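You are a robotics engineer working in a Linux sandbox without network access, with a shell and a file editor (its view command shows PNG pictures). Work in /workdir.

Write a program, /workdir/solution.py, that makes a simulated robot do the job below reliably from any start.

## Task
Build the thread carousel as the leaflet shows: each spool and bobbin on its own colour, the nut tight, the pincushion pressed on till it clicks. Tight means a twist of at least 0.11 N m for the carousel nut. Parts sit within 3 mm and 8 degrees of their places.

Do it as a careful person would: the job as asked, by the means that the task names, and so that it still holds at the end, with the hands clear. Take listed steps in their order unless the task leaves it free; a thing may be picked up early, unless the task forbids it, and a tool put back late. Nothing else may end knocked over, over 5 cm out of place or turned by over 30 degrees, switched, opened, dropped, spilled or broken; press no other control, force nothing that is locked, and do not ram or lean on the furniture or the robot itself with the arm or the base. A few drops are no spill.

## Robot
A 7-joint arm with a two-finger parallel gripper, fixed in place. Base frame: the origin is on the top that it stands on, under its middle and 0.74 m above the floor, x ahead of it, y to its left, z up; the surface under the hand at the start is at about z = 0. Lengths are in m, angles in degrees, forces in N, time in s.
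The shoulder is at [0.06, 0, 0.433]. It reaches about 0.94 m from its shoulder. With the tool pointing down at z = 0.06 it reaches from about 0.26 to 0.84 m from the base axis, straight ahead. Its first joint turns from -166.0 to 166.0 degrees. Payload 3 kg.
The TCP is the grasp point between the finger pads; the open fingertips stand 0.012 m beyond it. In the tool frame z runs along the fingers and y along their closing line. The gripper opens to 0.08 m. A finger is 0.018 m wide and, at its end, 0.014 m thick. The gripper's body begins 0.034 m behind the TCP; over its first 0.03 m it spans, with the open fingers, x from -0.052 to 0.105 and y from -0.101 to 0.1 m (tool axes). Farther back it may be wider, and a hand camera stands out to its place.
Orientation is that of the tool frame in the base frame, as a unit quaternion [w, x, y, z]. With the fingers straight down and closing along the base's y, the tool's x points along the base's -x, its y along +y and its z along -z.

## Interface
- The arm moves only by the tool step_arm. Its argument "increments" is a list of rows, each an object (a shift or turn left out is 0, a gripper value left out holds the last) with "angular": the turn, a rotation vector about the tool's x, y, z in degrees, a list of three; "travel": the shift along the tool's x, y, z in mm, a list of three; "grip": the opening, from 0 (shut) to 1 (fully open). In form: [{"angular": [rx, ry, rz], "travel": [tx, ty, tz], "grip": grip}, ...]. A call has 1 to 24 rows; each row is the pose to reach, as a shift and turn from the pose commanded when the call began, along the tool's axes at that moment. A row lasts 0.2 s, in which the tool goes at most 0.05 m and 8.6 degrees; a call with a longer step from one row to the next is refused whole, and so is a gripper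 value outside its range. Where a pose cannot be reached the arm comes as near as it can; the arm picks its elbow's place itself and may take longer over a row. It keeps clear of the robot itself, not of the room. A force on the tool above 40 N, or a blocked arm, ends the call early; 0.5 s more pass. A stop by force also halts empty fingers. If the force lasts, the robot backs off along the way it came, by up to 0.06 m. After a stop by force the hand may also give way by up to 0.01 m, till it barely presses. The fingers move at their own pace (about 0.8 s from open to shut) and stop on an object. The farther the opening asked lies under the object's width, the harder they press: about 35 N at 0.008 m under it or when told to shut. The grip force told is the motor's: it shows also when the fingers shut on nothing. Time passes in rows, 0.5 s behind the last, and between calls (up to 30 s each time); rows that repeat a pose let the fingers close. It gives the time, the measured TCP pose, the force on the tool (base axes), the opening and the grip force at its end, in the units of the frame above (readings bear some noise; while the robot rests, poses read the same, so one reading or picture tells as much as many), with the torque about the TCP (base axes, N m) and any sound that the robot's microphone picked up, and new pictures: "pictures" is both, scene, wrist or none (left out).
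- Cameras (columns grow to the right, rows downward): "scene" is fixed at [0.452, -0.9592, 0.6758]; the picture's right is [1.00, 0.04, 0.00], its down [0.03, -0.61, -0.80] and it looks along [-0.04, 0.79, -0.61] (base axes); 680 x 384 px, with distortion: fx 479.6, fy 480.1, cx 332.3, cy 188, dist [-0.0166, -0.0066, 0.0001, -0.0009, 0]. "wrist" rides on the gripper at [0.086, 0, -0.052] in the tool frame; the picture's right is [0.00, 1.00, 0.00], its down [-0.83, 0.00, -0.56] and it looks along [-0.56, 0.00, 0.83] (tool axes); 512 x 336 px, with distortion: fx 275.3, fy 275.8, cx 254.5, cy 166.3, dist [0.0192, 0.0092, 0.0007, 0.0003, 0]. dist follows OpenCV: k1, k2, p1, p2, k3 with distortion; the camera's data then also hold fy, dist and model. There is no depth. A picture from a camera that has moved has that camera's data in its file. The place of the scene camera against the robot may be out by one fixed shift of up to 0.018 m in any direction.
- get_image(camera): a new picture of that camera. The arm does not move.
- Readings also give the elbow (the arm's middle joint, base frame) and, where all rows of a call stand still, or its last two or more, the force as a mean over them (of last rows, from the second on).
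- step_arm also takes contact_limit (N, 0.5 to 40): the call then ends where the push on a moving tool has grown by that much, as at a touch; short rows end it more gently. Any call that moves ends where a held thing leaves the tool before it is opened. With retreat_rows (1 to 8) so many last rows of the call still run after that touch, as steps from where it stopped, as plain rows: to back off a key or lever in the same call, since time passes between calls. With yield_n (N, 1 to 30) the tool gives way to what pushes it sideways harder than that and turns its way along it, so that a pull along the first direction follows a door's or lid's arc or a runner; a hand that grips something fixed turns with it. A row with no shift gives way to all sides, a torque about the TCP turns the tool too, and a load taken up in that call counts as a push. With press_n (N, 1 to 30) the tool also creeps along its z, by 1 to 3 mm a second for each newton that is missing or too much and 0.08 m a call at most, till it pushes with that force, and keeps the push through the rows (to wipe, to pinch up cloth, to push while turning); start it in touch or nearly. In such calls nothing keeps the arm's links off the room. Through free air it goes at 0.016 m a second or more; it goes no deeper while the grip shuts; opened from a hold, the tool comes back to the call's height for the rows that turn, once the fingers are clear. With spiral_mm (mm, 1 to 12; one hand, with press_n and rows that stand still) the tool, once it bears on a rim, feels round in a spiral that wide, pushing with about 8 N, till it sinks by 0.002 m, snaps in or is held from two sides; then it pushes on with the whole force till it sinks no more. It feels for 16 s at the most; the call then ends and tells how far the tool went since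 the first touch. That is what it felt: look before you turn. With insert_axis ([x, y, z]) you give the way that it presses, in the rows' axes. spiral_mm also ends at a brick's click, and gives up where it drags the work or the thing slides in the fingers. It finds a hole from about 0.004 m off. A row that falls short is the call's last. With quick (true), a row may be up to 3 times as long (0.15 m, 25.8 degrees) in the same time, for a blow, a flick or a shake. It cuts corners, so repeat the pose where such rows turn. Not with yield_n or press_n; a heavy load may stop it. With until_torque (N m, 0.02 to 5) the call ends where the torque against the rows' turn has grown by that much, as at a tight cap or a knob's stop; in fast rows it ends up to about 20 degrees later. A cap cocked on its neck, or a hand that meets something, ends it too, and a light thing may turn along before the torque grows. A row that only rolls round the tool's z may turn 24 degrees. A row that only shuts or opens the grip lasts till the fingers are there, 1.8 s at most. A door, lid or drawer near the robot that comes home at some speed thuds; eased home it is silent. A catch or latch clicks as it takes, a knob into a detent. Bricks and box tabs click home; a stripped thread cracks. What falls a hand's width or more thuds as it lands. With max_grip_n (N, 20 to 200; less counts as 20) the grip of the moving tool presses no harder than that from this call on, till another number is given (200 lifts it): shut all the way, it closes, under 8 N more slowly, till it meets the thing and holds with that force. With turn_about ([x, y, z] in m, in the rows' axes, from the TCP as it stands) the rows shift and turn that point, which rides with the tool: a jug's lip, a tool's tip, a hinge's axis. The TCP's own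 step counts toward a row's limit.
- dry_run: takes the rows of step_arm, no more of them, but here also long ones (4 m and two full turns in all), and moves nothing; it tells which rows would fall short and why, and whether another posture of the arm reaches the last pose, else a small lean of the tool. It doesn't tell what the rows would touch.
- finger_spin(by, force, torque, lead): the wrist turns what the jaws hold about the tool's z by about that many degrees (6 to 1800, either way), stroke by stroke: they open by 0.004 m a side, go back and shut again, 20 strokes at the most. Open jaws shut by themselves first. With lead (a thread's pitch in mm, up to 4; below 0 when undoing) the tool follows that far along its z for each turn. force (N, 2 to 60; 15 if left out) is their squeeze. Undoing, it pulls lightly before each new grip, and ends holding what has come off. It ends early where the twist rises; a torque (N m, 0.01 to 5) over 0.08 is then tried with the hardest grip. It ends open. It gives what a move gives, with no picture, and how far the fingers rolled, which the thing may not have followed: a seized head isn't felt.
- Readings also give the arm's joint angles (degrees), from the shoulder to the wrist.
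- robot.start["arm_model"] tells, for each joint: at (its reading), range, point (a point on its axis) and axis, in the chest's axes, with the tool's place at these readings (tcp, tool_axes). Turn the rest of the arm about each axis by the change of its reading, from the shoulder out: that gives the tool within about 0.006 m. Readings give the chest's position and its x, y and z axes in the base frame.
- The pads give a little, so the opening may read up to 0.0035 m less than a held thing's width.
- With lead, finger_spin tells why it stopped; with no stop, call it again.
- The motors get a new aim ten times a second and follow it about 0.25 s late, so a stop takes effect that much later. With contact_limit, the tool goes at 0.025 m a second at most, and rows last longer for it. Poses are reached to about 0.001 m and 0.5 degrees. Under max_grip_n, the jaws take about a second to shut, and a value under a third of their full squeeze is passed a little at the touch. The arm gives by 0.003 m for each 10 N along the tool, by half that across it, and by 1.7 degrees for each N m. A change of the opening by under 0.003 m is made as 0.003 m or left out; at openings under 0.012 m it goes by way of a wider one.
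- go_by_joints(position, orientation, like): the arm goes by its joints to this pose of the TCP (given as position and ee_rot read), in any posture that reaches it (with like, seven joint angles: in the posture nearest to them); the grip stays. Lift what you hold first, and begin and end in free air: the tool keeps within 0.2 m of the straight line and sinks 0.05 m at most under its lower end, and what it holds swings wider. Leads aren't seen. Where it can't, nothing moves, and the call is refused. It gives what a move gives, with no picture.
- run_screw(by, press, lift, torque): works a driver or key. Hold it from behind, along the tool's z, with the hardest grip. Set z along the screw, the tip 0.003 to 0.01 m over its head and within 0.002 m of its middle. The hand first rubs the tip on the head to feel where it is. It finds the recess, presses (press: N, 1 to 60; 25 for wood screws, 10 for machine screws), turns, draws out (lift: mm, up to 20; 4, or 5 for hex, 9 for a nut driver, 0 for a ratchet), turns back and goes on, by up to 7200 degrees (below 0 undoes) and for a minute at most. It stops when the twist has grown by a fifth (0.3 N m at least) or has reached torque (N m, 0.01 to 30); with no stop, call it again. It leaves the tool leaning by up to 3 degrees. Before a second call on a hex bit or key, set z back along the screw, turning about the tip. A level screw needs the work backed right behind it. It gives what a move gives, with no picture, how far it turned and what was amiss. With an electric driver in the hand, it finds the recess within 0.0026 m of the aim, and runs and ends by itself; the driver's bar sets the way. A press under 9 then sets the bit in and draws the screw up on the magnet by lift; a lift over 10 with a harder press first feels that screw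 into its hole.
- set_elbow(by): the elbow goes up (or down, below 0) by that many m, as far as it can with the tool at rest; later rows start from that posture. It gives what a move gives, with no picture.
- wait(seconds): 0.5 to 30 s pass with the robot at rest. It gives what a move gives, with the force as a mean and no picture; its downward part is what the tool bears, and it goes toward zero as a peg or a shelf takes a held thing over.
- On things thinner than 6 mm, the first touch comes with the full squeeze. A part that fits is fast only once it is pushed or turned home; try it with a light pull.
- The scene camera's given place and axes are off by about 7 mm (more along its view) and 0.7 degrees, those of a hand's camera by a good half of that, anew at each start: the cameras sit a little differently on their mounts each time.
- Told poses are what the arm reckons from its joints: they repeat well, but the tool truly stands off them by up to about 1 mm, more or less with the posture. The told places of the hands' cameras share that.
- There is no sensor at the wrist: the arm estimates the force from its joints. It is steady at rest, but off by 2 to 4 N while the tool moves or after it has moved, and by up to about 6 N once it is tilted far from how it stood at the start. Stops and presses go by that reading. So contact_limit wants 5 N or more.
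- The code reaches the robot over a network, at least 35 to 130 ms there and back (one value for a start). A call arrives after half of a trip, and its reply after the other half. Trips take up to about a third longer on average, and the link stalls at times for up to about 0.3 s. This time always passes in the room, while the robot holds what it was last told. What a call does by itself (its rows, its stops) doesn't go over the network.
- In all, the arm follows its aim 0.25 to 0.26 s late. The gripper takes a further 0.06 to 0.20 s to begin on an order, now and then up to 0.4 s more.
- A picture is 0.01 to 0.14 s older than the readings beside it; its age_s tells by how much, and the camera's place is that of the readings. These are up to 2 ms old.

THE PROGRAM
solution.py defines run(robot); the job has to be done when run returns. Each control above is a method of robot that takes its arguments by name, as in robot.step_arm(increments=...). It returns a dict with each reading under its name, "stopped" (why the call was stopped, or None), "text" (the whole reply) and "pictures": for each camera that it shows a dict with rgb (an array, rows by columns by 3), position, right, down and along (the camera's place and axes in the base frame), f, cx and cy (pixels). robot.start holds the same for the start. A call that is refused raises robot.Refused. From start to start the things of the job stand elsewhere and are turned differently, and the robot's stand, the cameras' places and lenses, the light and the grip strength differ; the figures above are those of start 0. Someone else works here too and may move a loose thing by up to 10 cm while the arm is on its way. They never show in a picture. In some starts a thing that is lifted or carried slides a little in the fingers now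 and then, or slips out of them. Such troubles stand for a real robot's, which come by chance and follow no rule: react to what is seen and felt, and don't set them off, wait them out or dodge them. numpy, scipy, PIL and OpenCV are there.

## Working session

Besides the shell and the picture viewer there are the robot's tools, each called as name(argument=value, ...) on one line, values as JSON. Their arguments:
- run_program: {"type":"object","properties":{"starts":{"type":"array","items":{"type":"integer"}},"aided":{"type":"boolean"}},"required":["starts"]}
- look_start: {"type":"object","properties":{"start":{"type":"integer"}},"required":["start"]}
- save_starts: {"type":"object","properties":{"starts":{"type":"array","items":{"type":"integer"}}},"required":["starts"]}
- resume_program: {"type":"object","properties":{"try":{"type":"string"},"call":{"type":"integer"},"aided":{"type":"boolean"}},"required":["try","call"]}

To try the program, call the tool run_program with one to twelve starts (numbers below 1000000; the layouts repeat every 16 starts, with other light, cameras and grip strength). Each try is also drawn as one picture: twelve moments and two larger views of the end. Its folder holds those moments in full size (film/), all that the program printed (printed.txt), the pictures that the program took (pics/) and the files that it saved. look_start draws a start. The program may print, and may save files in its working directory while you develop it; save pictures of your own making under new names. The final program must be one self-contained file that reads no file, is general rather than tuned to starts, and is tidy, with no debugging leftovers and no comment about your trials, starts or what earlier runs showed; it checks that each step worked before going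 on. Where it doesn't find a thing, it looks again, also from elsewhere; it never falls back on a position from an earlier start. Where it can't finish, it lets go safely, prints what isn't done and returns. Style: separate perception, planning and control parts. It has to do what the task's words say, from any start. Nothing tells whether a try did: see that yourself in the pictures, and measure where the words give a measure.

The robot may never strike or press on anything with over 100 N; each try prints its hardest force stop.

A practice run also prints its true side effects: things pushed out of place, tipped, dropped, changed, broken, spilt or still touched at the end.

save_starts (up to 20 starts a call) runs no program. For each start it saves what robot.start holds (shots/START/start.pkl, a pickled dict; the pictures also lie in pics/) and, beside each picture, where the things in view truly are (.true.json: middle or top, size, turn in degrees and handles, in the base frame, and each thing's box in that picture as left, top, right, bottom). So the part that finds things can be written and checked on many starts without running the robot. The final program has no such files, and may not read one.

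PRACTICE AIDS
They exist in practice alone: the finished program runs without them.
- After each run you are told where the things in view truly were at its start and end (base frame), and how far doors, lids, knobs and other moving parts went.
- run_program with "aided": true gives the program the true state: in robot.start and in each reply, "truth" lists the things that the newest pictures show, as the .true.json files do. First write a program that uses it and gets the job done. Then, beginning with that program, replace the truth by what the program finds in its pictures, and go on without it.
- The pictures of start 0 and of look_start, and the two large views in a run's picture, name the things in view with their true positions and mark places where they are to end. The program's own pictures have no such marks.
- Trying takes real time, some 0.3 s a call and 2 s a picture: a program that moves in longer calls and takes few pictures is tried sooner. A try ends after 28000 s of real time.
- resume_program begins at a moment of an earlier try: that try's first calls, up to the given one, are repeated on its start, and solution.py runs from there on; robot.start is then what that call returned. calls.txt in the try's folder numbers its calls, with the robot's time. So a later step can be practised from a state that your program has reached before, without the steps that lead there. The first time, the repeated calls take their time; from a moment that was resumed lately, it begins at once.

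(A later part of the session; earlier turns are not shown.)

```bash
cd /workdir; cat src/50_grasp.py src/60_ctrl.py
```

```text
# =============================================================================
# Planning: grasps, seats and places to set things down
# =============================================================================

@dataclass
class Grip:
    """How a kind of part is held, in mm and degrees."""
    width: float        # between the pads
    inset: float        # from the pads' edges to the point of the axis that they pinch
    heights: tuple      # of that point above the underside, the best first
    pitches: tuple      # the range of the hand's pitch in which the part can be put on
    rights_itself: float  # the tilt from which it falls back onto its underside


GRIPS = {
    "foot": Grip(9.8, 9, (127,), (-30, 45), 3),
    "ring": Grip(29.8, 3, (5, 6.2), (-55, 90), 45),
    "large tier": Grip(25, 7, (51, 55), (-30, 45), 6),
    "small tier": Grip(25, 7, (28, 31), (-30, 45), 10),
    "spool": Grip(28, 7, (22, 30, 36), (-55, 90), 12),
    "bobbin": Grip(20.6, 4, (7, 9, 5), (-55, 90), 38),
    "dish": Grip(56, 4, (7, 9), (-55, 70), 40),
    "nut": Grip(30, 6, (13, 16, 10), (-2, 2), 20),
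    "pincushion": Grip(50, 9, (24.5,), (-12, 12), 15),
}


def grip_of(name):
    return GRIPS.get(name) or GRIPS[name.split()[-1]]


@dataclass
class Hold:
    """A part between the fingers: its pose, and the way up when it was taken, in the tool frame."""
    name: str
    pose: Pose
    up: np.ndarray = None

    @classmethod
    def squared(cls, name, pose):
        """Closing fingers centre the part and turn its axis along their closing line or across it."""
        axis = pose.axis * ([0, 1, 0] if abs(pose.axis[1]) > 0.7 else [1, 0, 1])
        R = swing(pose.axis, axis) @ pose.R
        if SHAPES[name].reversible and axis @ [0.25, 0, -1] < 0:
            R = R * [1, -1, -1]
        return cls(name, Pose(pose.p * [1, 0, 1], R))

    @property
    def shape(self):
        return SHAPES[self.name]

    @property
    def by_ends(self):
        return bool(abs(self.pose.axis[1]) > 0.7)

    @property
    def width(self):
        return self.shape.height if self.by_ends else grip_of(self.name).width * MM

    @property
    def girth(self):
        """What the open fingers have to pass."""
        return self.width if self.by_ends or self.shape.radius > 0.03 else 2 * self.shape.radius

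    @property
    def pitch(self):
        """The hand's pitch when it holds the part upright."""
        return float(np.degrees(np.arctan2(self.pose.axis[0], -self.pose.axis[2])))

    @property
    def kind(self):
        """Equal for holds that differ too little to matter."""
        return self.by_ends, round(self.pitch / 3), *np.rint(self.pose.p / (0.7 * MM))


@dataclass
class Station:
    """A short straight errand: the tool goes from entry to pose, opens or shuts, and comes back."""
    pose: Pose
    back: np.ndarray
    hold: Hold
    opening: float
    cost: float
    posture: np.ndarray = None

    @property
    def entry(self):
        return self.pose.moved(self.back)


def pinches(name, part, rolls, skews):
    """Yields (tool pose, hold, cost) for pinching the part as it lies, askew by an angle in skews."""
    shape, grip = SHAPES[name], grip_of(name)
    bearing = turn(UP, heading(part.axis))
    for pitch, roll in product((0, -10, 10, -20, 20, -28, 28, -36, 36, 45, 55, 65), rolls):
        leaning_tool = bearing @ tool_axes(0, pitch, roll)
        for R in YAWS @ leaning_tool:
            lean = np.degrees(np.arcsin(min(abs(part.axis @ R[:, 1]), 1)))
            skew = min(lean, 90 - lean) if shape.radius < 0.02 else lean
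            if not skews[0] <= skew + abs(roll) / 2 < skews[1]:
                continue
            held = Hold.squared(name, Pose(np.zeros(3), R.T @ part.R))
            heights = [shape.height / 2 / MM] if held.by_ends else grip.heights
            cost = (skew / 12) ** 2 + (roll / 15) ** 2
            for inset, thin in ((grip.inset, 0.0), (2.8, 1.2))[:1 + bool(grip.inset > 3 and abs(part.axis[2]) < 0.95)]:
                # The pinch lies toward the corner of the pads that is lowest now, or will be later.
                for side in {round(np.clip(angle / 25, -1, 1), 1) for angle in (pitch, held.pitch)}:
                    pinch = np.array([(inset - 9) * side, 0, 12 - inset]) * MM
                    for rank, height in enumerate(heights):
                        at = pinch + (shape.height / 2 - height * MM) * held.pose.axis
                        yield Pose(part.p - R @ at, R), Hold(name, Pose(at, held.pose.R)), cost + thin + 0.3 * rank


class Planner:
    """Chooses how to take a part and how to put it on its seat or on a free spot."""

    ROOMY = 0.008
    HOVER = 0.012
    BATCH = 150
    BLOCKS = np.vstack([corners(box) for box in HAND] + [CAMERA.world(corners(CAMERA_CASE))])
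    SIGHT = np.outer(np.linspace(0.4, 1, 7), CAMERA.p)

    def __init__(self, kinematics):
        self.kinematics = kinematics
        self.refused = []
        self.site = None

    def rated(self, errands, touchable, things):
        """The errands within reach and clear, their costs grown by the arm's strain and by tight places."""
        postures, strains = self.kinematics.solve([e.entry for e in errands] + [e.pose for e in errands])
        costs = strains.reshape(2, -1).max(0) + [e.cost for e in errands]
        sights = np.vstack([e.pose.world(self.SIGHT) for e in errands])
        costs += 1.5 * (things.point_gaps(sights).reshape(len(errands), -1).min(1) < 0.006)
        room, found = np.full(len(errands), self.ROOMY), []
        for opening in {e.opening for e in errands}:
            cells = hand_cells(opening)
            live = np.nonzero((costs < 30) & [e.opening == opening for e in errands])[0]
            for solids, share in ((touchable, 0), (things, 0), (things, 1), (things, 0.35), (things, 0.7)):
                if len(live):
                    poses = [errands[k].pose.moved(share * errands[k].back) for k in live]
                    gaps = solids.gap(cells, poses, self.ROOMY if solids is things else 0.001)
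                    if solids is things:
                        room[live] = np.minimum(room[live], gaps)
                    live = live[gaps > 0]
            found += [replace(errands[k], posture=postures[k], cost=costs[k] + 2 * (1 - room[k] / self.ROOMY) ** 2)
                      for k in live]
        return found

    def feasible(self, world, name, errands):
        """Yields the errands that can be done, the cheapest about first."""
        errands = [e for e in errands if e.pose.world(self.BLOCKS)[:, 2].min() > 0.002 and not any(
            norm(e.pose.p - t.p) < 0.01 and norm(e.pose.R - t.R) < 0.35 for t in self.refused)]
        errands.sort(key=lambda errand: errand.cost)
        touchable, things, solids = world.floor(), world.things(name), world.obstacles(name)
        if name in world.parts:
            touchable.add_part(SHAPES[name], world.parts[name], 0.0)
        ready = []
        while errands:
            ready = sorted(ready + self.rated(errands[:self.BATCH], touchable, things), key=lambda s: s.cost)
            errands = errands[self.BATCH:]
            while ready and (not errands or ready[0].cost < errands[0].cost + 0.3):
                station = ready.pop(0)
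                path = self.kinematics.follow(station.posture, line(station.entry, station.pose, 0.03))
                if path is not None and solids.link_gap(self.kinematics.links(path)).min() > 0:
                    yield station

    def picks(self, world, name, price, rough=False):
        """Yields ways of taking the part. price gives the cost of a hold, or None if it is of no use."""
        part, threaded, prices, errands = world.parts[name], world.lift_off(name), {}, []
        rolls, skews = ((0, -9, 9, -18, 18), (6, 32)) if rough else ((0,), (0, 6))
        for tool, hold, cost in pinches(name, part, rolls, skews):
            if hold.kind not in prices:
                prices[hold.kind] = price(hold)
            if prices[hold.kind] is None:
                continue
            cost += prices[hold.kind]
            rise = unit(UP - tool.R[2, 1] * tool.R[:, 1])
            top = (part.p - tool.p) @ rise + hold.shape.extent(rise @ part.axis)
            backs = [((0.025 + max(0.012, top + 0.006, threaded - 0.01)) * rise, 0)]
            if 0.5 < -rise @ tool.axis < 0.9 and not threaded:
                backs.append((-0.06 * tool.axis, 1))
            for (back, slanted), (play, tight) in product(backs, ((0.013, 0), (0.007, 0.6), (0.021, 0.9))[:2 + rough]):
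                opening = min(hold.girth + play, FULL_OPENING)
                errands.append(Station(tool, back, hold, opening, cost + slanted + tight))
        return self.feasible(world, name, errands)

    def seating(self, world, hold):
        """The best way of bringing the held part down its post or peg as far as the hand can go, or None."""
        seat, rise = world.seat(hold.name)
        opening = max(hold.width, min(hold.girth, hold.width + 0.002)) + 0.007
        tools = [seat @ Pose(np.zeros(3), R) @ hold.pose.inverse() for R in YAWS]
        drops = np.arange(0, max(rise - 0.005, 0.001), 0.002)
        least = 0.0
        if CARRIERS[hold.name] == "foot":
            post = Solids()
            post.add_part(SHAPES["foot"], world.parts["foot"], 0.5 * MM)
            gaps = post.gap(hand_cells(opening), [tools[0].moved(d * seat.axis) for d in drops], 0.002)
            if gaps[-1] < 0.001:
                return None
            least = drops[np.nonzero(np.append(0, gaps) < 0.001)[0][-1]]
        errands = [Station(tool.moved(drop * seat.axis), (rise + self.HOVER - drop) * seat.axis, hold, opening,
                           250 * (drop - least))
                   for drop in (least, least + 0.002, least + 0.005) if drop <= drops[-1] + 1e-6 for tool in tools]
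        return next(self.feasible(world.without(hold.name), hold.name, errands), None)

    def transfer(self, world, name, limit=6.0):
        """The best way of taking the part so that it can go straight onto its seat, or None."""
        low, high = grip_of(name).pitches
        best, seatings = None, {}
        for pick in self.picks(world, name, lambda hold: abs(hold.pitch) / 45
                               if not hold.by_ends and low - 1 < hold.pitch < high + 1 else None):
            if pick.cost >= limit - 0.3:
                break
            if pick.hold.kind not in seatings:
                seatings[pick.hold.kind] = self.seating(world, pick.hold)
            seating = seatings[pick.hold.kind]
            if seating and pick.cost + seating.cost < limit:
                best, limit = pick, pick.cost + seating.cost
        return best

    def landings(self, hold):
        """The hand's pitches for setting the part down, as (cost, pitch, height of the TCP), the best first."""
        rights_itself = grip_of(hold.name).rights_itself
        pitches = np.append(np.arange(-28, 76, 4), np.clip(hold.pitch, -28, 72))
        ups = np.column_stack([np.sin(np.radians(pitches)), 0 * pitches, -np.cos(np.radians(pitches))])
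        fingers = np.vstack([corners(box) for box in finger_boxes(hold.width + 0.008)])
        touches, *hand = (berth - (points @ ups.T).min(0) for points, berth in (
            (hold.pose.world(hold.shape.points[::4]), 0), (fingers, 1.2 * MM), (self.BLOCKS, 3.5 * MM)))
        falls = np.maximum(np.max(hand, axis=0) - touches, 0)
        tilts = np.degrees(np.arccos(np.clip(ups @ hold.pose.axis, -1, 1)))
        if hold.shape.reversible:
            tilts = np.minimum(tilts, 180 - tilts)
        costs = np.where(tilts <= rights_itself, 1.5 * tilts / rights_itself, np.inf)
        if hold.shape.radius < 0.03:
            costs = np.where(np.abs(tilts - 90) < 14, 6 + np.abs(tilts - 90) / 14 + np.abs(pitches) / 30, costs)
        if hold.name in FASTENED:
            costs = np.where(np.isinf(costs), 2 + tilts / 16 + np.abs(pitches) / 90, costs)
        costs = costs + 300 * falls + np.maximum(pitches - 45, 0) / 60
        return [(costs[k], pitches[k], touches[k] + falls[k]) for k in np.argsort(costs)
                if costs[k] < np.inf and falls[k] < 0.006]

    def removal(self, world, name):
        """The best way of taking the part so that it can be set down elsewhere, or None."""
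        def price(hold):
            return min((cost + abs(hold.pitch) / 90 for cost, _, _ in self.landings(hold)[:1]), default=None)

        neat = next(self.picks(world, name, price), None)
        if neat and neat.cost < 5:
            return neat
        rough = next(self.picks(world, name, price, rough=True), None)
        return min(filter(None, (neat, rough)), key=lambda station: station.cost, default=None)

    def can_take(self, world, name, limit=3.5):
        pick = next(self.picks(world, name, lambda hold: 0.0), None)
        return pick is not None and pick.cost < limit

    def blocker(self, world, name):
        """A loose neighbour that has to make way before the part can be taken, or None."""
        near = sorted((norm(world.parts[n].p - world.parts[name].p) - SHAPES[n].radius, n)
                      for n in world.loose() if n != name)
        names = [n for distance, n in near if distance < 0.13][:4]
        for count in range(1, len(names) + 1):
            if self.removal(world.without(*names[:count]), name):
                return names[count - 1]
        return None

    def mat_points(self, world, edge):
        x, y = np.meshgrid(*(np.arange(MAT[k] + edge, MAT[k + 1] - edge, 0.01) for k in (0, 2)))
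        return world.mat.world(np.column_stack([x.ravel(), y.ravel(), np.full(x.size, MAT[5])]))

    def choose_site(self, world):
        """Settles where on the mat the foot is to stand. Returns the parts that lie in the way there."""
        radius = SHAPES["foot"].radius
        points = self.mat_points(world, radius)
        names = [name for name in world.parts if name != "foot"]
        gaps = np.array([np.linalg.norm((points - world.parts[name].p)[:, :2], axis=1) - radius
                         - max(SHAPES[name].radius, SHAPES[name].height / 2) for name in names])
        efforts = np.array([10 if SHAPES[name].pegs else 1 for name in names])
        costs = (efforts @ (gaps < 0.012) + ((np.hypot(*points.T[:2]) - 0.5) / 0.12) ** 2
                 + (np.maximum(world.mat.local(points)[:, 1], 0) / 0.03) ** 2
                 + 100 * (world.things(*world.parts).point_gaps(points + 0.008 * UP) < radius + 0.008))
        self.site = points[costs.argmin()]
        return [name for name, gap in zip(names, gaps[:, costs.argmin()]) if gap < 0.012]

    def spots(self, world, name):
        """Free level places on the mat, clear of the carousel to be, with their costs, the best first."""
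        if name == "foot":
            return [(self.site, 0.0)]
        shape, things = SHAPES[name], world.things(name)
        points = self.mat_points(world, shape.radius + (0.004 if shape.radius > 0.03 else 0.015))
        room = np.min([things.point_gaps(points + z * UP) for z in (0.005, 0.03)], axis=0) - shape.radius
        site = world.parts["foot"].p if "foot" in world.built else self.site
        costs = ((np.maximum(0.05 - room, 0) / 0.025) ** 2 + ((np.hypot(*points.T[:2]) - 0.54) / 0.15) ** 2
                 + (np.maximum(0.19 - np.linalg.norm((points - site)[:, :2], axis=1), 0) / 0.03) ** 2
                 + (np.maximum(world.mat.local(points)[:, 1] - 0.05, 0) / 0.06) ** 2)
        chosen = []
        for k in np.argsort(costs):
            if len(chosen) < 10 and room[k] > 0.006 and all(norm(points[k] - p) > 0.035 for p, _ in chosen):
                chosen.append((points[k], costs[k]))
        return chosen

    def set_downs(self, world, hold):
        """Ways of setting the held part down where it can be taken again, the best first."""
        world, found = world.without(hold.name), []
        back = (0.025 + min(hold.shape.height, 0.03)) * UP
        landings = self.landings(hold)
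        for spot, spot_cost in self.spots(world, hold.name):
            if found and spot_cost + landings[0][0] > min(station.cost for station in found):
                break
            errands = [Station(Pose(spot + height * UP - R @ hold.pose.p * [1, 1, 0], R), back, hold,
                               hold.girth + 0.008, cost + spot_cost)
                       for cost, pitch, height in landings[:4] for R in YAWS @ tool_axes(0, pitch)]
            station = next(self.feasible(world, hold.name, errands), None)
            if station and "foot" in world.built:
                later = world.ahead(hold.name)
                later.parts[hold.name] = Pose(spot + hold.shape.height / 2 * UP)
                station.cost += 0 if self.can_take(later, hold.name) else 8
            found += filter(None, [station])
        return sorted(found, key=lambda station: station.cost)

# =============================================================================
# Control
# =============================================================================

class Trouble(Exception):
    """A step did not go as planned; the caller may look again and retry."""


class NoWay(Trouble):
    """A move was not begun, as the arm cannot make it."""


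class Bump(Trouble):
    """The arm was stopped on a way that was thought to be free."""


class Moved(Trouble):
    """The carousel has to be found anew."""


class Arm:
    """Moves the tool, keeping track of the pose that the robot was last told."""

    SHORT = "out of reach, approached as far as the arm can"

    def __init__(self, robot):
        self.robot = robot
        self.reading = robot.start
        self.told = self.pose
        self.clicked = False

    @property
    def pose(self):
        w, x, y, z = self.reading["ee_rot"]
        return Pose(np.array(self.reading["position"]), Rotation.from_quat([x, y, z, w]).as_matrix())

    @property
    def posture(self):
        return np.radians(self.reading["joint angles"])

    @property
    def opening(self):
        return self.reading["opening"]

    @property
    def force(self):
        return np.array(self.reading.get("mean force") or self.reading["ft_force"])

    def note(self, reading, told=None):
        """Takes in a reply; after a stop the robot aims at about where it stands."""
        self.reading = reading
        arrived = told is not None and not reading["stopped"] and self.SHORT not in reading
        self.told = told if arrived else self.pose
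        self.clicked |= any(sound in (reading.get("heard") or "") for sound in ("snap", "click"))
        return arrived

    def rows(self, poses):
        steps = [self.told.inverse() @ pose for pose in poses]
        return [{"travel": (step.p / MM).tolist(),
                 "angular": np.degrees(rotation_vector(step.R)).tolist()} for step in steps]

    def call(self, control, **arguments):
        try:
            return getattr(self.robot, control)(**arguments)
        except self.robot.Refused as refusal:
            raise NoWay(f"{control} was refused: {refusal}") from None

    def can_follow(self, poses):
        return not self.call("dry_run", increments=self.rows(poses)).get("would fall short")

    def follow(self, poses, opening=None, pictures="none", **options):
        """Runs one row for each pose. Returns whether the last one was reached without a stop."""
        for first in range(0, len(poses), 20):
            part = poses[first:first + 20]
            rows = self.rows(part)
            if opening is not None:
                rows[0]["grip"] = float(np.clip(opening / FULL_OPENING, 0, 1))
            shown = pictures if first + 20 >= len(poses) else "none"
            if not self.note(self.call("step_arm", increments=rows, pictures=shown, **options), part[-1]):
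                return False
        return True

    def move(self, pose, step=0.02, **options):
        """Goes straight to the pose, at most step in a row, and eases into it."""
        path = line(self.told, pose, step)
        before = path[-2] if len(path) > 1 else self.told
        return self.follow(path[:-1] + [before.toward(pose, 0.75), pose, pose], **options)

    def rest(self, rows=1, **options):
        return self.follow([self.told] * rows, **options)

    def set_opening(self, opening, **options):
        self.rest(2, opening=opening, **options)

    def spin(self, angle, lead_mm, torque=0.3):
        """Screws what stands between the fingers on or off. Returns whether the twist rose to the torque."""
        self.note(self.call("finger_spin", by=angle, force=15, torque=torque, lead=lead_mm))
        return "rose to the torque" in (self.reading["stopped"] or "")

    def go_by_joints(self, pose, posture):
        x, y, z, w = Rotation.from_matrix(pose.R).as_quat().tolist()
        reading = self.call("go_by_joints", position=pose.p.tolist(), orientation=[w, x, y, z],
                            like=np.degrees(posture).tolist())
        return self.note(reading, pose)
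```

```bash
cd /workdir; cat src/70_cell.py src/75_survey.py
```

```text
# =============================================================================
# Looking and getting about
# =============================================================================

class Workcell:
    """Ties the arm, the cameras and the planner to one picture of the world."""

    def __init__(self, robot):
        self.robot = robot
        self.arm = Arm(robot)
        self.kinematics = Kinematics(robot.start)
        self.world = World()
        self.router = Router(self.kinematics, self.world)
        self.wrist, self.scene = Camera(), Camera()
        self.held = None
        self.unknown_height = 0.29

    def obstacles(self, *without):
        """Till the leaflet and the parts are found, a slab of air over the board counts as taken."""
        solids = self.world.obstacles(*without)
        if self.unknown_height:
            solids.add_box(self.world.mat, np.array([-0.45, 0.45, -0.25, 0.42, 0, self.unknown_height]), 0)
        return solids

    def cells(self):
        return hand_cells(self.arm.opening, self.held)

    def travel(self, pose, posture):
        """Goes by the joints through free air, and in straight lines out of and into tight places."""
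        cells, solids, here = self.cells(), self.obstacles(), self.arm.told
        out, first = self.router.way_out(here, self.arm.posture, cells, solids)
        over, last = self.router.way_out(pose, posture, cells, solids)
        route = self.router.route(first, last, cells, solids)
        if route is None:
            raise NoWay("no free way for the arm")
        if out is not here:
            self.expect(self.arm.move(out))
        stops = []
        for start, goal in zip([first] + route, route):
            stops += self.router.hops(start, goal)
        for stop in stops[:-1]:
            self.expect(self.arm.go_by_joints(self.router.tool_poses(stop)[0], stop))
        self.expect(self.arm.go_by_joints(over, last))
        if over is not pose:
            self.expect(self.arm.move(pose, 0.012))

    def expect(self, arrived):
        """Tells apart why a move through free air has ended early."""
        if not arrived:
            stopped = self.arm.reading["stopped"]
            self.check_grip()
            raise Bump(f"the arm was stopped: {stopped}") if stopped else NoWay("the arm fell short")

    def check_grip(self):
        """Notices a part that has left the fingers, and expects it on the ground under the hand."""
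        hold = self.held
        if hold is None:
            return
        self.arm.rest(3)
        if self.arm.opening < hold.width - 0.004:
            pose = self.arm.pose @ hold.pose
            pose.p[2] = self.world.ground(pose.p) + hold.shape.extent(pose.axis[2])
            self.world.parts[hold.name], self.held = pose, None
            raise Trouble(f"the {hold.name} slipped out of the fingers")

    def park(self):
        """Leaves the hand well clear of the work."""
        if self.world.mat is not None:
            self.look_at(self.world.mat.p, 0.45)

    def last_view(self):
        return View(self.arm.reading["pictures"]["wrist"], self.wrist, self.arm.pose, self.arm.opening)

    def look(self):
        self.arm.rest(pictures="wrist")
        return self.last_view()

    def viewpoints(self, target, distance, yaw, pitch, unlike):
        """Free poses of the hand that show the target, with their postures, the best first."""
        past_held = 0.72 if self.held else 0.0
        aim = CAMERA.world(distance * unit([past_held, -0.08, 1]))
        yaws, pitches = np.array([(y, p) for y in range(0, 360, 15) for p in (-30, -15, 0, 15, 30, 45)]).T
        poses = [Pose(target - R @ aim, R) for R in map(tool_axes, yaws, pitches)]
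        postures, costs = self.kinematics.solve(poses)
        sides = unit([(pose @ CAMERA).p - target for pose in poses])
        costs += ((pitches - pitch) / 30) ** 2 + 0.075 * np.abs(postures - self.arm.posture).sum(1)
        if yaw is not None:
            costs += (wrap(yaws - yaw) / 40) ** 2
        for view in unlike:
            apart = np.degrees(np.arccos(np.clip(sides @ unit(view.pose.p - target), -1, 1)))
            costs += 4 * np.maximum(1 - apart / 35, 0)
        solids, cells, screens = self.obstacles(), self.cells(), self.world.obstacles()
        for k in np.argsort(costs)[:min(40, (costs < 9).sum())]:
            sight = target + np.outer(np.linspace(0.07, distance, 15), sides[k])
            if (self.router.gaps(postures[k:k + 1], cells, solids)[0] > 0.012
                    and screens.point_gaps(sight).min() > 0):
                yield poses[k], postures[k]

    def look_at(self, target, distance, yaw=None, pitch=15.0, unlike=()):
        """Takes a picture of the target from a free place, from another side than the views unlike."""
        for farther in (0.0, 0.05, 0.11, 0.2):
            for pose, posture in self.viewpoints(np.asarray(target), distance + farther, yaw, pitch, unlike):
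                try:
                    self.travel(pose, posture)
                except NoWay:
                    continue
                view = self.look()
                if self.held:
                    view.fill(view.open, (view.tool @ self.held.pose).world(1.05 * self.held.shape.points), 0)
                return view
        raise NoWay("no place to look from")

    def glimpse_mat(self):
        """The mat's rough pose from the fixed camera, helped if need be by turning the hand's on the spot."""
        views = [View(self.robot.start["pictures"]["scene"], self.scene)]
        self.scene.white = self.wrist.white = brightest_colour(views[0])
        for angle in (50, -100, 50, 0):
            mat = locate_mat(views, Pose(np.array([0.3, 0, 0])), 0.6, np.arange(-90, 90, 3), 0.01)
            if mat:
                faces_robot = mat.local(np.zeros(3))[1] < 0
                return mat @ Pose(np.zeros(3), turn(UP, 0 if faces_robot else 180)), views
            self.expect(self.arm.move(self.arm.told @ Pose(np.zeros(3), turn(UP, angle))))
            views.append(self.look())
        raise Trouble("the mat is not in sight")

    def find_board(self):
        """The mat and the leaflet: first roughly, then closely from above."""
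        mat, views = self.glimpse_mat()
        self.world.mat, self.world.leaflet = mat, locate_leaflet(views, mat)
        toward_leaflet = heading(mat.R[:, 1])
        views = [self.look_at(mat.world([x, 0.02, 0]), 0.48, toward_leaflet, 15) for x in (-0.15, 0.15)]
        self.wrist.white = np.mean([brightest_colour(view) for view in views], axis=0)
        self.place_board(views, 0.12)
        self.unknown_height = 0.19
        return views

    def place_board(self, views, span):
        mat = locate_mat(views, self.world.mat, span, np.arange(-4, 4.1, 1), 0.005)
        mat = mat and locate_mat(views, mat, 0.01, np.arange(-0.9, 1, 0.3), 0.002)
        if mat is None:
            raise Trouble("the hand's camera does not see the mat")
        self.world.mat = mat
        self.world.leaflet = locate_leaflet(views, mat)

    def calibrate(self, tier, views):
        """Finds how the camera sits on the hand by seeing the large tier from several sides."""
        shape = SHAPES["large tier"]
        outward = heading(tier.p)
        for yaw, pitch in ((-80, 0), (-70, 30), (0, -15), (0, 30), (70, 30), (80, 0)):
            views = views + [self.look_at(tier.p - 0.02 * UP, 0.27, outward + yaw, pitch)]
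            tier = fit(shape, tier, views, spreads=(8, 6, 5, 4, 3, 2), calibrate=True)
        self.world.parts["large tier"] = fit(shape, tier, views, calibrate=True)
        return views

    def sweep(self):
        """Two pictures of each third of the board."""
        views = []
        for x in (0.25, 0.0, -0.25):
            target = self.world.mat.world([x, 0, 0])
            views.append(self.look_at(target, 0.33, heading(self.world.mat.R[:, 1]), 15))
            views.append(self.look_at(target, 0.33, None, 15, unlike=views[-1:]))
        return views


def pad_axes(tool):
    """Columns: level along the pads, across them, and up along them."""
    across = tool.R[:, 1]
    sideways = unit(np.cross(across, UP))
    return np.column_stack([sideways, across, np.cross(sideways, across)])


class Surveyor:
    """Keeps the world's parts in step with what the hand's camera sees."""

    BOARD, TABLE = (0.47, 0.27), (0.7, 0.45)
    # Parts that are easy to tell come first, so that they can be masked in the search for the rest.
    SEARCH_ORDER = ["large tier", "foot", "small tier", "pincushion", "dish", *SPOOLS, "nut", "red bobbin",
                    "green bobbin", "blue bobbin", "yellow bobbin", "first ring", "second ring"]

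    def __init__(self, cell):
        self.cell, self.world = cell, cell.world

    def take_stock(self):
        views = self.cell.find_board()
        for name in self.SEARCH_ORDER[:2]:
            if not self.search(name, views, self.world.mat, self.BOARD):
                views += self.cell.sweep()
                if not self.search(name, views, self.world.mat, self.BOARD):
                    raise Trouble(f"the {name} is not in sight")
        self.cell.unknown_height = 0.08
        views = self.cell.calibrate(self.world.parts["large tier"], views) + self.cell.sweep()
        self.cell.place_board(views, 0.02)
        missing = [name for name in self.SEARCH_ORDER if not self.search(name, views, self.world.mat, self.BOARD)]
        for name in missing:
            self.find_again(name)
        self.cell.unknown_height = 0.0

    def search(self, name, views, middle, half_sizes, aloft=False):
        sighting = Finder(self.world, name, views, aloft).search(middle, half_sizes)
        found = sighting is not None and (sighting.sharp if aloft else sighting.sure)
        if found:
            self.world.put(name, sighting.pose)
        return found

    def views_of(self, point, distance, earlier=()):
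        """The earlier views and two more from other sides."""
        views = list(earlier)
        for _ in range(2):
            views.append(self.cell.look_at(point, distance, unlike=views))
        return views

    def find_again(self, name):
        """Looks round the place where the part was last, on the board and the carousel, then farther off."""
        views = []
        if name in self.world.parts:
            views = self.views_of(self.world.parts[name].p, 0.34)
            if self.search(name, views, self.world.parts[name], (0.16, 0.16)):
                return
        views += self.cell.sweep()
        if self.search(name, views, self.world.mat, self.BOARD):
            return
        if "foot" in self.world.built and name != "foot":
            foot = self.world.parts["foot"]
            around = self.views_of(foot.p, 0.22, self.views_of(foot.p, 0.22))
            if self.search(name, around, foot, (0.08, 0.08), aloft=True):
                return
        for x, y in ((0.5, 0), (0.3, -0.3), (-0.1, -0.3), (-0.45, 0.1)):
            with suppress(NoWay):
                views.append(self.cell.look_at(self.world.mat.world([x, y, 0]), 0.4))
        if not self.search(name, views, self.world.mat, self.TABLE):
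            raise Trouble(f"the {name} is not in sight")

    def inspect(self, name):
        """Measures a loose part and its neighbours from near by. Returns the views."""
        for _ in range(3):
            pose = self.world.parts[name]
            views = self.views_of(pose.p, 0.17 + SHAPES[name].radius)
            aloft = self.world.is_on_carousel(name)
            finder = Finder(self.world, name, views, aloft)
            sighting = finder.improve(finder.refine(pose))
            if sighting.sharp if aloft else sighting.sure:
                self.world.put(name, sighting.pose)
                self.watch(views, name)
                return views
            if not self.search(name, views, pose, (0.12, 0.12), aloft):
                self.find_again(name)
        raise Trouble(f"the {name} cannot be made out")

    def watch(self, views, target):
        """Follows the other loose parts that these views show."""
        for name in self.world.loose():
            pose = self.world.parts[name]
            if name == target or norm(pose.p - self.world.parts[target].p) > 0.2 + SHAPES[name].radius:
                continue
            finder = Finder(self.world, name, views)
            sighting = finder.judge(pose)
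            if sighting.seen > 1.0 and not sighting.sure:
                sighting = finder.refine(pose)
                if sighting.sure:
                    self.world.put(name, sighting.pose)
                elif sighting.paint < 0 and not self.search(name, views, pose, (0.12, 0.12)):
                    self.find_again(name)

    def confirm(self, name, view, earlier):
        """The part's pose if this last view before the grasp still shows it, else None."""
        pose, aloft = self.world.parts[name], self.world.is_on_carousel(name)
        now = Finder(self.world, name, [view], aloft)
        sighting = now.judge(now.fitted(pose, (1.5, 1.5, 1.5, 3, 3, 10), rough=1.5 * MM))
        gone = sighting.paint < 0 and sighting.edges < 0.55
        if sighting.seen > 0.4 and (gone or norm(sighting.pose.p - pose.p) > 3 * MM):
            return None
        return Finder(self.world, name, earlier + [view], aloft).refine(pose).pose

    def just_gripped(self, hold, view):
        """The hold as this view shows it, the closing fingers having nudged the part a little."""
        finder = Finder(self.world, hold.name, [view], aloft=True)
        pose = finder.fitted(view.tool @ hold.pose, (0.4, 0.3, 0.6, 0.3, 0.5, 0.3), pad_axes(view.tool), 1.5 * MM)
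        return Hold(hold.name, view.tool.inverse() @ pose, pad_axes(view.tool)[:, 2] @ view.tool.R)

    def in_hand(self, hold, view):
        """The hold as this view shows it. A part may have slid down between the pads, or swung round."""
        finder = Finder(self.world, hold.name, [view], aloft=True)
        pose, axes = view.tool @ hold.pose, pad_axes(view.tool)

        def slid(start, slack=(0.1, 0.3, 2, 0.3, 0.5, 0.3)):
            return finder.judge(finder.fitted(start, slack, axes, 1.5 * MM))

        best = slid(pose)
        falls = np.arange(-0.006, min(hold.shape.height, 0.03) + 0.012, 0.003)
        lower = best_of([slid(pose.moved(-fall * axes[:, 2])) for fall in falls])
        best = lower if lower.merit > best.merit + 0.15 else best
        if best.edges < 0.72:
            starts = [pose.moved(-fall * view.tool.R @ hold.up) for fall in np.arange(0.003, 0.02, 0.004)]
            starts += [Pose(best.pose.p, turn(axes[:, 1], angle) @ pose.R) for angle in range(-36, 37, 12)]
            other = best_of([slid(start, (2, 0.3, 2, 2, 15, 5)) for start in starts])
            best = other if other.merit > best.merit + 0.5 else best
        changed = norm(best.pose.p - pose.p) > 0.4 * MM or angle_between(best.pose.axis, pose.axis) > 2
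        return replace(hold, pose=view.tool.inverse() @ best.pose) if changed else hold

    def follow_carrier(self, name, views, held=None):
        """Brings the foot or a tier on it up to date. Returns whether it is where it was thought."""
        world = self.world.without()
        if held:
            world.parts[held.name] = views[0].tool @ held.pose
        finder, pose = Finder(world, name, views, aloft=True), world.parts[name]
        slack = (2, 2, 0.15, 0.05, 0.05, 20) if name == "foot" else (1.5, 1.5, 0.3, 0.5, 0.5, 20)
        best = finder.judge(finder.fitted(pose, slack, rough=2 * MM))
        if name != "foot" and not best.sure:
            turned = [pose @ Pose(np.zeros(3), turn(UP, angle)) for angle in range(0, 360, 6)]
            best = best_of([finder.judge(finder.fitted(start, slack)) for start in sorted(
                turned, key=lambda start: -finder.judge(start).paint)[:3]])
        if best.sure:
            self.world.put(name, best.pose)
        return best.sure or best.seen < 0.4

    def foot_in_place(self):
        """Looks past the held tier, which will hide the foot once it is over the post."""
        pose = self.world.parts["foot"]
        finder = Finder(self.world, "foot", self.views_of(pose.p, 0.3), aloft=True)
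        sighting = finder.judge(finder.fitted(pose, (2, 2, 0.15, 0.05, 0.05, 20)))
        return sighting.paint > 0.2 and sighting.edges > 0.4 and norm(sighting.pose.p - pose.p) < 3 * MM

    def find_carousel(self):
        """Finds the carousel anew: by the foot while that shows, later by the large tier."""
        if "large tier" not in self.world.built:
            self.inspect("foot")
            return
        pose = self.world.parts["large tier"]
        finder = Finder(self.world.without(*self.world.built), "large tier", self.views_of(pose.p, 0.3), aloft=True)
        starts = [pose.moved(circle((0, 0), r, 0, 8)[k]) for r in (0.005, 0.01, 0.02) for k in range(8)]
        best = best_of([self.on_axis(finder, start) for start in [pose] + starts])
        if best.edges > 0.5:
            self.world.put("foot", self.world.parts["foot"].moved((best.pose.p - pose.p) * [1, 1, 0]))
            self.world.put("large tier", best.pose)

    def on_seat(self, name):
        """Looks for the part on its post or peg and records where it is. Returns whether it is home."""
        views = []
        for _ in range(3):
            views = self.views_of(self.world.seat(name)[0].p, 0.17 + SHAPES[name].radius, views)
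            self.follow_carrier(CARRIERS[name], views)
            seat, rise = self.world.seat(name)
            R = swing(self.world.parts[name].axis, seat.axis) @ self.world.parts[name].R
            finder = Finder(self.world, name, views, aloft=True)
            sighting = self.on_axis(finder, Pose(seat.p, R))
            if not sighting.sharp:
                sighting = best_of([self.on_axis(finder, Pose(seat.p + up * seat.axis, R))
                                    for up in np.arange(0, rise + 0.003, 0.004)])
            if sighting.sharp and norm(sighting.pose.p - seat.p) < 2.5 * MM:
                self.world.parts[name] = Pose(seat.p, swing(sighting.pose.axis, seat.axis) @ sighting.pose.R)
                return True
        self.world.parts[name] = sighting.pose if sighting.sharp else Pose(seat.p, R)
        return False

    @staticmethod
    def on_axis(finder, pose):
        """Fits a part that can only turn about its axis and shift a little."""
        if finder.shape.pegs and finder.judge(pose).paint < 0.5:
            pose = max((pose @ Pose(np.zeros(3), turn(UP, angle)) for angle in range(0, 360, 6)),
                       key=lambda turned: finder.judge(turned).paint)
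        return finder.judge(finder.fitted(pose, (2, 2, 3, 2, 2, 20)))
```

```bash
cd /workdir; cat src/80_handle.py src/90_job.py; cat dev/hook.py
```

```text
# =============================================================================
# Handling the parts
# =============================================================================

class Handler:
    """Takes parts, puts them on the post or a peg, and sets them down."""

    SQUEEZE = 25
    TOUCH = 6
    PROBES = ((0, 0), (0, 0), (0.9, 0), (-0.9, 0), (0, 0.9), (0, -0.9), (1.8, 0), (-1.8, 0))
    PITCH_MM = 1.25
    FULL_THREAD = 1500
    TIGHT = 0.18
    PRESS = 33

    def __init__(self, cell, surveyor, planner):
        self.cell, self.arm, self.world = cell, cell.arm, cell.world
        self.surveyor, self.planner = surveyor, planner

    def go_to(self, station):
        """Travels to the station's entry and makes sure that the arm can do the errand from there."""
        try:
            self.cell.travel(station.entry, station.posture)
            if not self.arm.can_follow(line(station.entry, station.pose, 0.02)):
                raise NoWay("the arm cannot reach all the way")
        except (NoWay, Bump):
            self.planner.refused.append(station.pose)
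            raise

    def back_off(self, pose):
        self.arm.move(pose, 0.012)

    def pick(self, station, views):
        name = station.hold.name
        self.arm.set_opening(station.opening)
        self.go_to(station)
        planned = self.world.parts[name]
        seen = self.surveyor.confirm(name, self.cell.look(), views)
        if seen is None:
            raise Trouble(f"the {name} has moved")
        self.world.put(name, seen)
        goal, entry = station.pose.moved(seen.p - planned.p), station.entry.moved(seen.p - planned.p)
        if not self.arm.follow([entry] + line(entry, goal, 0.003) + [goal], contact_limit=self.TOUCH):
            self.back_off(entry)
            self.planner.refused.append(station.pose)
            raise Trouble(f"the hand met something on its way to the {name}")
        self.arm.set_opening(0.0, max_grip_n=self.SQUEEZE, pictures="wrist")
        if abs(self.arm.opening - station.hold.width) > 0.005:
            self.arm.set_opening(station.opening)
            self.back_off(entry)
            self.planner.refused.append(station.pose)
            raise Trouble(f"the fingers did not close on the {name}")
        view = self.cell.last_view()
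        self.cell.held = self.surveyor.just_gripped(Hold.squared(name, view.tool.inverse() @ seen), view)
        del self.world.parts[name]
        self.back_off(entry)
        self.cell.check_grip()

    def feel_hold(self):
        """Measures the held part anew, and notices if it has been lost. Returns the view."""
        view = self.cell.look()
        if self.arm.opening < self.cell.held.width - 0.003:
            self.cell.check_grip()
        self.cell.held = self.surveyor.in_hand(self.cell.held, view)
        return view

    def aim(self):
        """Lines the held part up just over its post or peg. Returns the tool's pose with it home."""
        name = self.cell.held.name
        for look in range(5):
            view = self.feel_hold()
            if not self.surveyor.follow_carrier(CARRIERS[name], [view], self.cell.held):
                raise Moved(f"the {CARRIERS[name]} is not where it was")
            if name in FASTENED and abs(self.cell.held.pitch) > grip_of(name).pitches[1] + 5:
                raise Trouble(f"the {name} has turned in the fingers")
            seat, rise = self.world.seat(name)
            part, told = view.tool @ self.cell.held.pose, self.arm.told
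            R = swing(part.axis, seat.axis) if angle_between(part.axis, seat.axis) > 2 else np.eye(3)
            lower_end = part.p - self.cell.held.shape.height / 2 * (part.axis - seat.axis @ R)
            home = Pose(seat.p + R @ (told.p - lower_end), R @ told.R)
            hover = home.moved((rise + 0.003) * seat.axis)
            if look and norm(hover.p - told.p) < 0.9 * MM:
                break
            self.arm.move(hover, 0.004)
        return home

    def lower(self, home, offset, end):
        """Comes down at an offset in mm from the axis, till a touch or the height end. Returns the height."""
        seat, rise = self.world.seat(self.cell.held.name)
        across = home.R[:, 1]
        aside = (offset[0] * unit(np.cross(across, seat.axis)) + offset[1] * across) * MM
        hover = home.moved((rise + 0.003) * seat.axis + aside)
        inside = home.moved(max(rise - 0.004, end) * seat.axis + aside)
        last = inside if end >= rise - 0.004 else home.moved(end * seat.axis)
        path = [hover] * 2 + line(hover, inside, 0.001) + line(inside, last, 0.003) + [last]
        for _ in range(3):
            arrived = self.arm.follow(path, contact_limit=self.TOUCH + 4 * (self.cell.held.name == "pincushion"))
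            height = (self.arm.pose.p - home.p) @ seat.axis
            if arrived or not end + 0.004 < height < rise - 0.012:
                break
            path = line(self.arm.told, last, 0.002) + [last]  # It only rubs on the post.
        return height

    def thread(self, station):
        """Lowers the held part onto its post or peg as far as the hand can go with it."""
        name = self.cell.held.name
        self.go_to(station)
        seat, rise = self.world.seat(name)
        entered = rise - 0.005
        if name == "nut":
            # The nut drops only a little onto the thread, so the post's top is felt first.
            home = self.aim()
            entered = self.lower(home, (0, 4), rise - 0.004) - 1.2 * MM
            self.back_off(self.arm.told.moved(0.005 * seat.axis))
        for offset in self.PROBES:
            home = self.aim()
            end = max(((station.pose @ self.cell.held.pose).p - seat.p) @ seat.axis, 0.0)
            if self.lower(home, offset, end) < max(end + 0.002, entered):
                return
            self.back_off(home.moved((rise + 0.006) * seat.axis))
        raise Trouble(f"the {name} does not go on")

    def press_home(self):
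        """Pushes the held part along the post till it clicks, or else tries it with a light pull."""
        axis, start = self.world.parts["foot"].axis, self.arm.told
        for depth in np.arange(0.002, 0.022, 0.002):
            if self.arm.clicked or self.arm.force @ axis > self.PRESS:
                break
            self.arm.move(start.moved(-depth * axis), 0.001)
        self.arm.move(Pose(self.arm.pose.p, start.R), 0.002)
        if not self.arm.clicked and self.arm.move(self.arm.told.moved(0.005 * axis), 0.0005, contact_limit=5):
            self.back_off(self.arm.told.moved(0.02 * axis))
            raise Trouble(f"the {self.cell.held.name} did not click")

    def screw_down(self):
        """Turns the nut down its whole thread till it is tight, with the tool along the post."""
        seat, hold = self.world.seat("nut")[0], self.cell.held
        self.world.parts["nut"], self.cell.held = self.arm.pose @ hold.pose, None
        height, turned = (self.arm.pose.p - seat.p) @ seat.axis, 0.0
        for angle in (180, 900, 900, 600, 600, 600):
            tight = self.arm.spin(angle, self.PITCH_MM, self.TIGHT)
            turned += self.arm.reading["fingers rolled"]
            sunk = min(turned / 360 * self.PITCH_MM * MM, height - hold.pose.p[2] + 0.001)
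            upright = swing(self.arm.told.axis, -seat.axis) @ self.arm.told.R
            self.arm.move(Pose(seat.p + (height - sunk) * seat.axis, upright))
            if tight and self.arm.spin(30, self.PITCH_MM, self.TIGHT):
                if turned > self.FULL_THREAD:
                    return
                break
        self.unscrew(hold)
        raise Trouble("the nut did not run down its thread")

    def unscrew(self, hold):
        """Takes the nut off again, so that it can be started afresh."""
        for _ in range(3):
            self.arm.spin(-1200, -self.PITCH_MM)
            if self.arm.opening < hold.width + 0.001:
                self.cell.held = hold
                del self.world.parts["nut"]
                break
        self.back_off(self.arm.told.moved(0.04 * self.world.parts["foot"].axis))

    def let_go(self, opening, back):
        hold = self.cell.held
        if hold:
            self.arm.set_opening(opening)
            self.world.parts[hold.name], self.cell.held = self.arm.pose @ hold.pose, None
        self.back_off(self.arm.told.moved(back))

    def install(self):
        """Puts the held part on its seat. The nut and the pincushion are felt to become fast there."""
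        name = self.cell.held.name
        if name == "large tier" and not self.surveyor.foot_in_place():
            raise Moved("the foot is not where it was")
        station = self.planner.seating(self.world, self.cell.held)
        if station is None:
            raise Trouble(f"the {name} cannot be put on as it is held")
        self.arm.clicked = False
        self.thread(station)
        if name == "nut":
            self.screw_down()
        elif name == "pincushion":
            self.press_home()
        self.let_go(station.opening, station.back + 0.01 * UP)
        self.world.parts[name].p = self.world.seat(name)[0].p

    def set_down(self):
        name = self.cell.held.name
        for station in self.planner.set_downs(self.world, self.cell.held)[:4]:
            try:
                self.go_to(station)
            except NoWay:
                continue
            self.feel_hold()
            self.arm.follow(line(station.entry, station.pose, 0.003) + [station.pose], contact_limit=self.TOUCH)
            self.let_go(station.opening, station.back)
            return
        raise Trouble(f"there is no place for the {name}")

# =============================================================================
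# The job
# =============================================================================

class Job:
    """Takes the leaflet's steps in their order and checks each before the next."""

    ROUNDS = 12
    BUMPS = 3

    def __init__(self, robot):
        self.cell = Workcell(robot)
        self.world = self.cell.world
        self.planner = Planner(self.cell.kinematics)
        self.surveyor = Surveyor(self.cell)
        self.handler = Handler(self.cell, self.surveyor, self.planner)
        self.carousel_moved = False
        self.bumps = 0

    def run(self):
        self.surveyor.take_stock()
        self.persist(self.stand, "foot")
        self.make_room()
        for name in ORDER[1:]:
            self.persist(self.build, name)
        self.cell.park()

    def persist(self, step, name):
        """Repeats a step till it reports success."""
        for _ in range(self.ROUNDS):
            try:
                self.recover()
                if step(name):
                    return
            except Trouble as trouble:
                print(f"{name}: {trouble}")
                self.carousel_moved |= isinstance(trouble, Moved)
                self.bumps += isinstance(trouble, Bump)
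                if self.bumps >= self.BUMPS:
                    raise
        raise Trouble(f"no attempt at the {name} succeeded")

    def recover(self):
        """Empties the hand, and finds the carousel if it has been moved."""
        self.cell.check_grip()
        if self.cell.held:
            self.handler.set_down()
        if self.carousel_moved:
            self.surveyor.find_carousel()
            self.carousel_moved = False
            if "large tier" not in self.world.built:
                self.make_room()

    def stand(self, name):
        """Sees to it that the foot stands level and wholly on the mat."""
        views = self.surveyor.inspect(name)
        pose = self.world.parts[name]
        if pose.axis[2] > 0.9999 and (self.world.ground(pose.p + circle((0, 0), 0.055, 0)) == MAT[5]).all():
            self.world.built.append(name)
            return True
        in_the_way = self.planner.choose_site(self.world)
        if in_the_way:
            self.move_aside(in_the_way[0])
        else:
            self.move_aside(name, views)
        return False

    def make_room(self):
        """Moves away the parts that the tiers would shut in."""
        for name in ORDER[3:]:
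            if self.bumps < self.BUMPS and not self.planner.can_take(self.world.ahead(name), name):
                with suppress(Trouble):
                    self.persist(self.move_aside, name)

    def move_aside(self, name, views=None, patience=2):
        """Puts the part on a free spot, or else a neighbour that is in its way. Returns whether the former."""
        views = views or self.surveyor.inspect(name)
        pick = self.planner.removal(self.world, name)
        if pick:
            self.handler.pick(pick, views)
            self.handler.set_down()
            return True
        blocker = patience and self.planner.blocker(self.world, name)
        if not blocker:
            raise Trouble(f"there is no way to take the {name}")
        self.move_aside(blocker, patience=patience - 1)
        return False

    def build(self, name):
        """Puts the part on its seat, unless it has fallen there. Returns False if it was only moved."""
        if not (self.world.lift_off(name) and name not in FASTENED and self.surveyor.on_seat(name)):
            views = self.surveyor.inspect(name)
            pick = self.planner.transfer(self.world, name)
            if pick is None:
                self.move_aside(name, views)
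                return False
            self.handler.pick(pick, views)
            self.handler.install()
            if name not in FASTENED and not self.surveyor.on_seat(name):
                raise Trouble(f"the {name} is not on its seat")
        self.world.built.append(name)
        return True

    def give_up(self, trouble):
        """Empties the hand where nothing can fall, clears the work, and says what is left."""
        print(f"Stopped: {trouble}.")
        with suppress(Trouble):
            if self.cell.held:
                self.handler.set_down()
            self.cell.park()
        print("Not done:", ", ".join(name for name in ORDER if name not in self.world.built))


def run(robot):
    job = Job(robot)
    try:
        job.run()
    except Trouble as trouble:
        job.give_up(trouble)
"""dev only: tracing wrappers"""
import core,time,functools,pickle,numpy as np
from core import *
from sv import named
T0=time.time(); J=[None]
def log(*a):
    with open('log.txt','a') as f: print('%4.0f'%(time.time()-T0),*a,file=f)
core.print=lambda *a:log('!!',*a)
def f1(v): return np.array2string(np.asarray(v,float),precision=1,suppress_small=True,separator=' ')
def S(s): return 'p%.2f e%.2f s%.1f'%(s.paint,s.edges,s.seen)
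class Rob:
    def __init__(s,r): s.r=r; s.start=r.start; s.Refused=r.Refused; s.n=0; s.truth=r.start.get('truth'); s.pics=0
    def __getattr__(s,k):
        f=getattr(s.r,k)
        def g(**a):
            s.n+=1; o=f(**a)
            if o.get('pictures'): s.pics+=1
            if o.get('truth'): s.truth=o['truth']
            if (o.get('stopped') and 'as much as was asked' not in o['stopped']) or o.get('heard') or Arm.SHORT in o: log('   #%d'%s.n,k,'stopped:',(o.get('stopped') or '')[:110],'heard:',o.get('heard'),'F',o.get('ft_force'),'short' if Arm.SHORT in o else '')
            return o
        return g
def true_near(name,p):
    r=J[0].cell.robot; kind={'foot':'foot'}.get(name,name.split()[-1])
    c=[np.array(t['centre']) for t in (r.truth or []) if kind in t['name'] and (kind!='tier' or t['name']==name)]
    return f1(1e3*min([p-x for x in c],key=norm)) if c else '-'
def wrapm(cls,name,after=None,before=None):
    f=getattr(cls,name)
    @functools.wraps(f)
    def g(self,*a,**k):
        if before: before(self,*a,**k)
        r=f(self,*a,**k)
        if after: after(self,r,*a,**k)
        return r
    setattr(cls,name,g)
def N(): return '#%d'%J[0].cell.robot.n
def desc(st): return 'c%.1f(y%.0f p%.0f r%.0f o%.0f)'%(st.cost,heading(-st.pose.R[:,0]),np.degrees(np.arcsin(st.pose.R[2,0])),np.degrees(np.arcsin(st.pose.R[2,1])),st.opening*1e3)
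def save(tag):
    j=J[0]; pickle.dump((j.world,j.cell.wrist,j.cell.scene,j.cell.held),open('state_%d.pkl'%j.cell.robot.n,'wb'))
LAST=[None]
wrapm(Finder,'judge',lambda s,r,*a,**k:LAST.__setitem__(0,r))
wrapm(Job,'__init__',lambda s,r,*a:J.__setitem__(0,s))
wrapm(Job,'build',before=lambda s,n:(log('==',n,N()),save(n)))
wrapm(Job,'move_aside',before=lambda s,n,*a,**k:(log('== aside',n,N()),save(n)))
wrapm(Surveyor,'on_seat',lambda s,r,n:log(' seated',r,S(LAST[0]),'off',f1(1e3*(LAST[0].pose.p-s.world.seat(n)[0].p)),'err',true_near(n,LAST[0].pose.p),N()))
wrapm(Surveyor,'take_stock',lambda s,r:log('stock',N(),'mount',f1(s.cell.wrist.mount.p*1e3)))
wrapm(Surveyor,'find_again',lambda s,r,n:log(' found again',n,f1(1e3*s.world.parts[n].p)),lambda s,n:log(' find again',n,N()))
wrapm(Surveyor,'inspect',lambda s,r,n:log(' inspect',n,f1(1e3*s.world.parts[n].p),'tilt %.0f'%angle_between(s.world.parts[n].axis,UP),'err',true_near(n,s.world.parts[n].p)))
wrapm(Surveyor,'confirm',lambda s,r,n,*a:log(' confirm',r and f1(1e3*(r.p-s.world.parts[n].p)),r and true_near(n,r.p),N()))
wrapm(Surveyor,'in_hand',lambda s,r,h,v,*a,**k:log(' in hand',f1(1e3*r.pose.p),'told',f1(1e3*s.cell.arm.told.local(v.tool.p)),'d',f1(1e3*(r.pose.p-h.pose.p)),'psi %.1f y %.1f'%(r.pitch,np.degrees(r.pose.axis[1])),S(Finder(s.world,h.name,[v],aloft=True).judge(v.tool@r.pose)),'o%.1f'%(1e3*s.cell.arm.opening),'err',true_near(h.name,(v.tool@r.pose).p),N()))
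wrapm(Surveyor,'follow_carrier',lambda s,r,n,*a:log(' carrier',r,S(LAST[0]),'yaw %.1f'%heading(LAST[0].pose.R[:,0]),'err',true_near(n,LAST[0].pose.p)))
wrapm(Handler,'pick',before=lambda s,st,v:log(' pick psi %.0f'%st.hold.pitch,'ends'*st.hold.by_ends,desc(st)))
wrapm(Handler,'thread',before=lambda s,st:(log(' thread',desc(st),N()),save('')))
wrapm(Handler,'let_go',before=lambda s,*a:s.cell.held and log(' let go at',f1(1e3*(s.arm.pose@s.cell.held.pose).p),'F',s.arm.reading['ft_force'],N()))
def restore(job,path):
    w,cam,sc,held=pickle.load(open(path,'rb')); job.world.__dict__.update(w.__dict__); job.cell.wrist=cam; job.cell.scene=sc; job.cell.held=held; job.cell.unknown_height=0
def resumed(robot,try_,call,start):
    r=Rob(robot); r.n=call
    if 'arm_model' not in r.start:
        print('no arm model in resumed start'); r.start=dict(r.start); r.start['arm_model']=pickle.load(open(f'/workdir/shots/{start%16}/start.pkl','rb'))['arm_model']
    j=Job(r); restore(j,f'/workdir/runs/{try_}/state_{call}.pkl'); return j

import os,sys
def dump(c,v):
    os.makedirs('cases',exist_ok=True); r=c.robot; p=dict(c.arm.reading['pictures']['wrist']); p['rgb']=cv2.imencode('.png',p['rgb'])[1]
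    fr=sys._getframe(); st=[]
    while fr: st.append(fr.f_code.co_name); fr=fr.f_back
    pickle.dump(dict(pic=p,opening=c.arm.opening,world=c.world,cam=c.wrist,held=c.held,pose=c.arm.pose,told=c.arm.told,truth=r.truth,stack=st,n=r.n),open('cases/%04d.pkl'%r.n,'wb'))
wrapm(Workcell,'last_view',dump)
wrapm(Arm,'spin',lambda s,r,*a:log(' spin',a,r,'rolled',s.reading.get('fingers rolled'),f1(1e3*s.pose.p),'F',s.reading['ft_force'],N()))
wrapm(Handler,'press_home',lambda s,r:log(' pressed',r,s.arm.clicked,f1(1e3*s.arm.pose.p),'F',s.arm.reading['ft_force'],N()),lambda s:log(' press',f1(1e3*s.arm.pose.p)))
wrapm(Job,'stand',before=lambda s,n:(log('== stand',N()),save(n)))
wrapm(Job,'run',lambda s,r:log('DONE',N(),'t',s.cell.arm.reading['t']))
wrapm(Handler,'lower',lambda s,r,h,o,e:log(' lower',o,'end %.1f got %.1f rise %.1f'%(1e3*e,1e3*r,1e3*s.world.seat(s.cell.held.name)[1]),'STOP'*bool(s.arm.reading['stopped']),N()))
def run(robot):
    core.run(Rob(robot))
```

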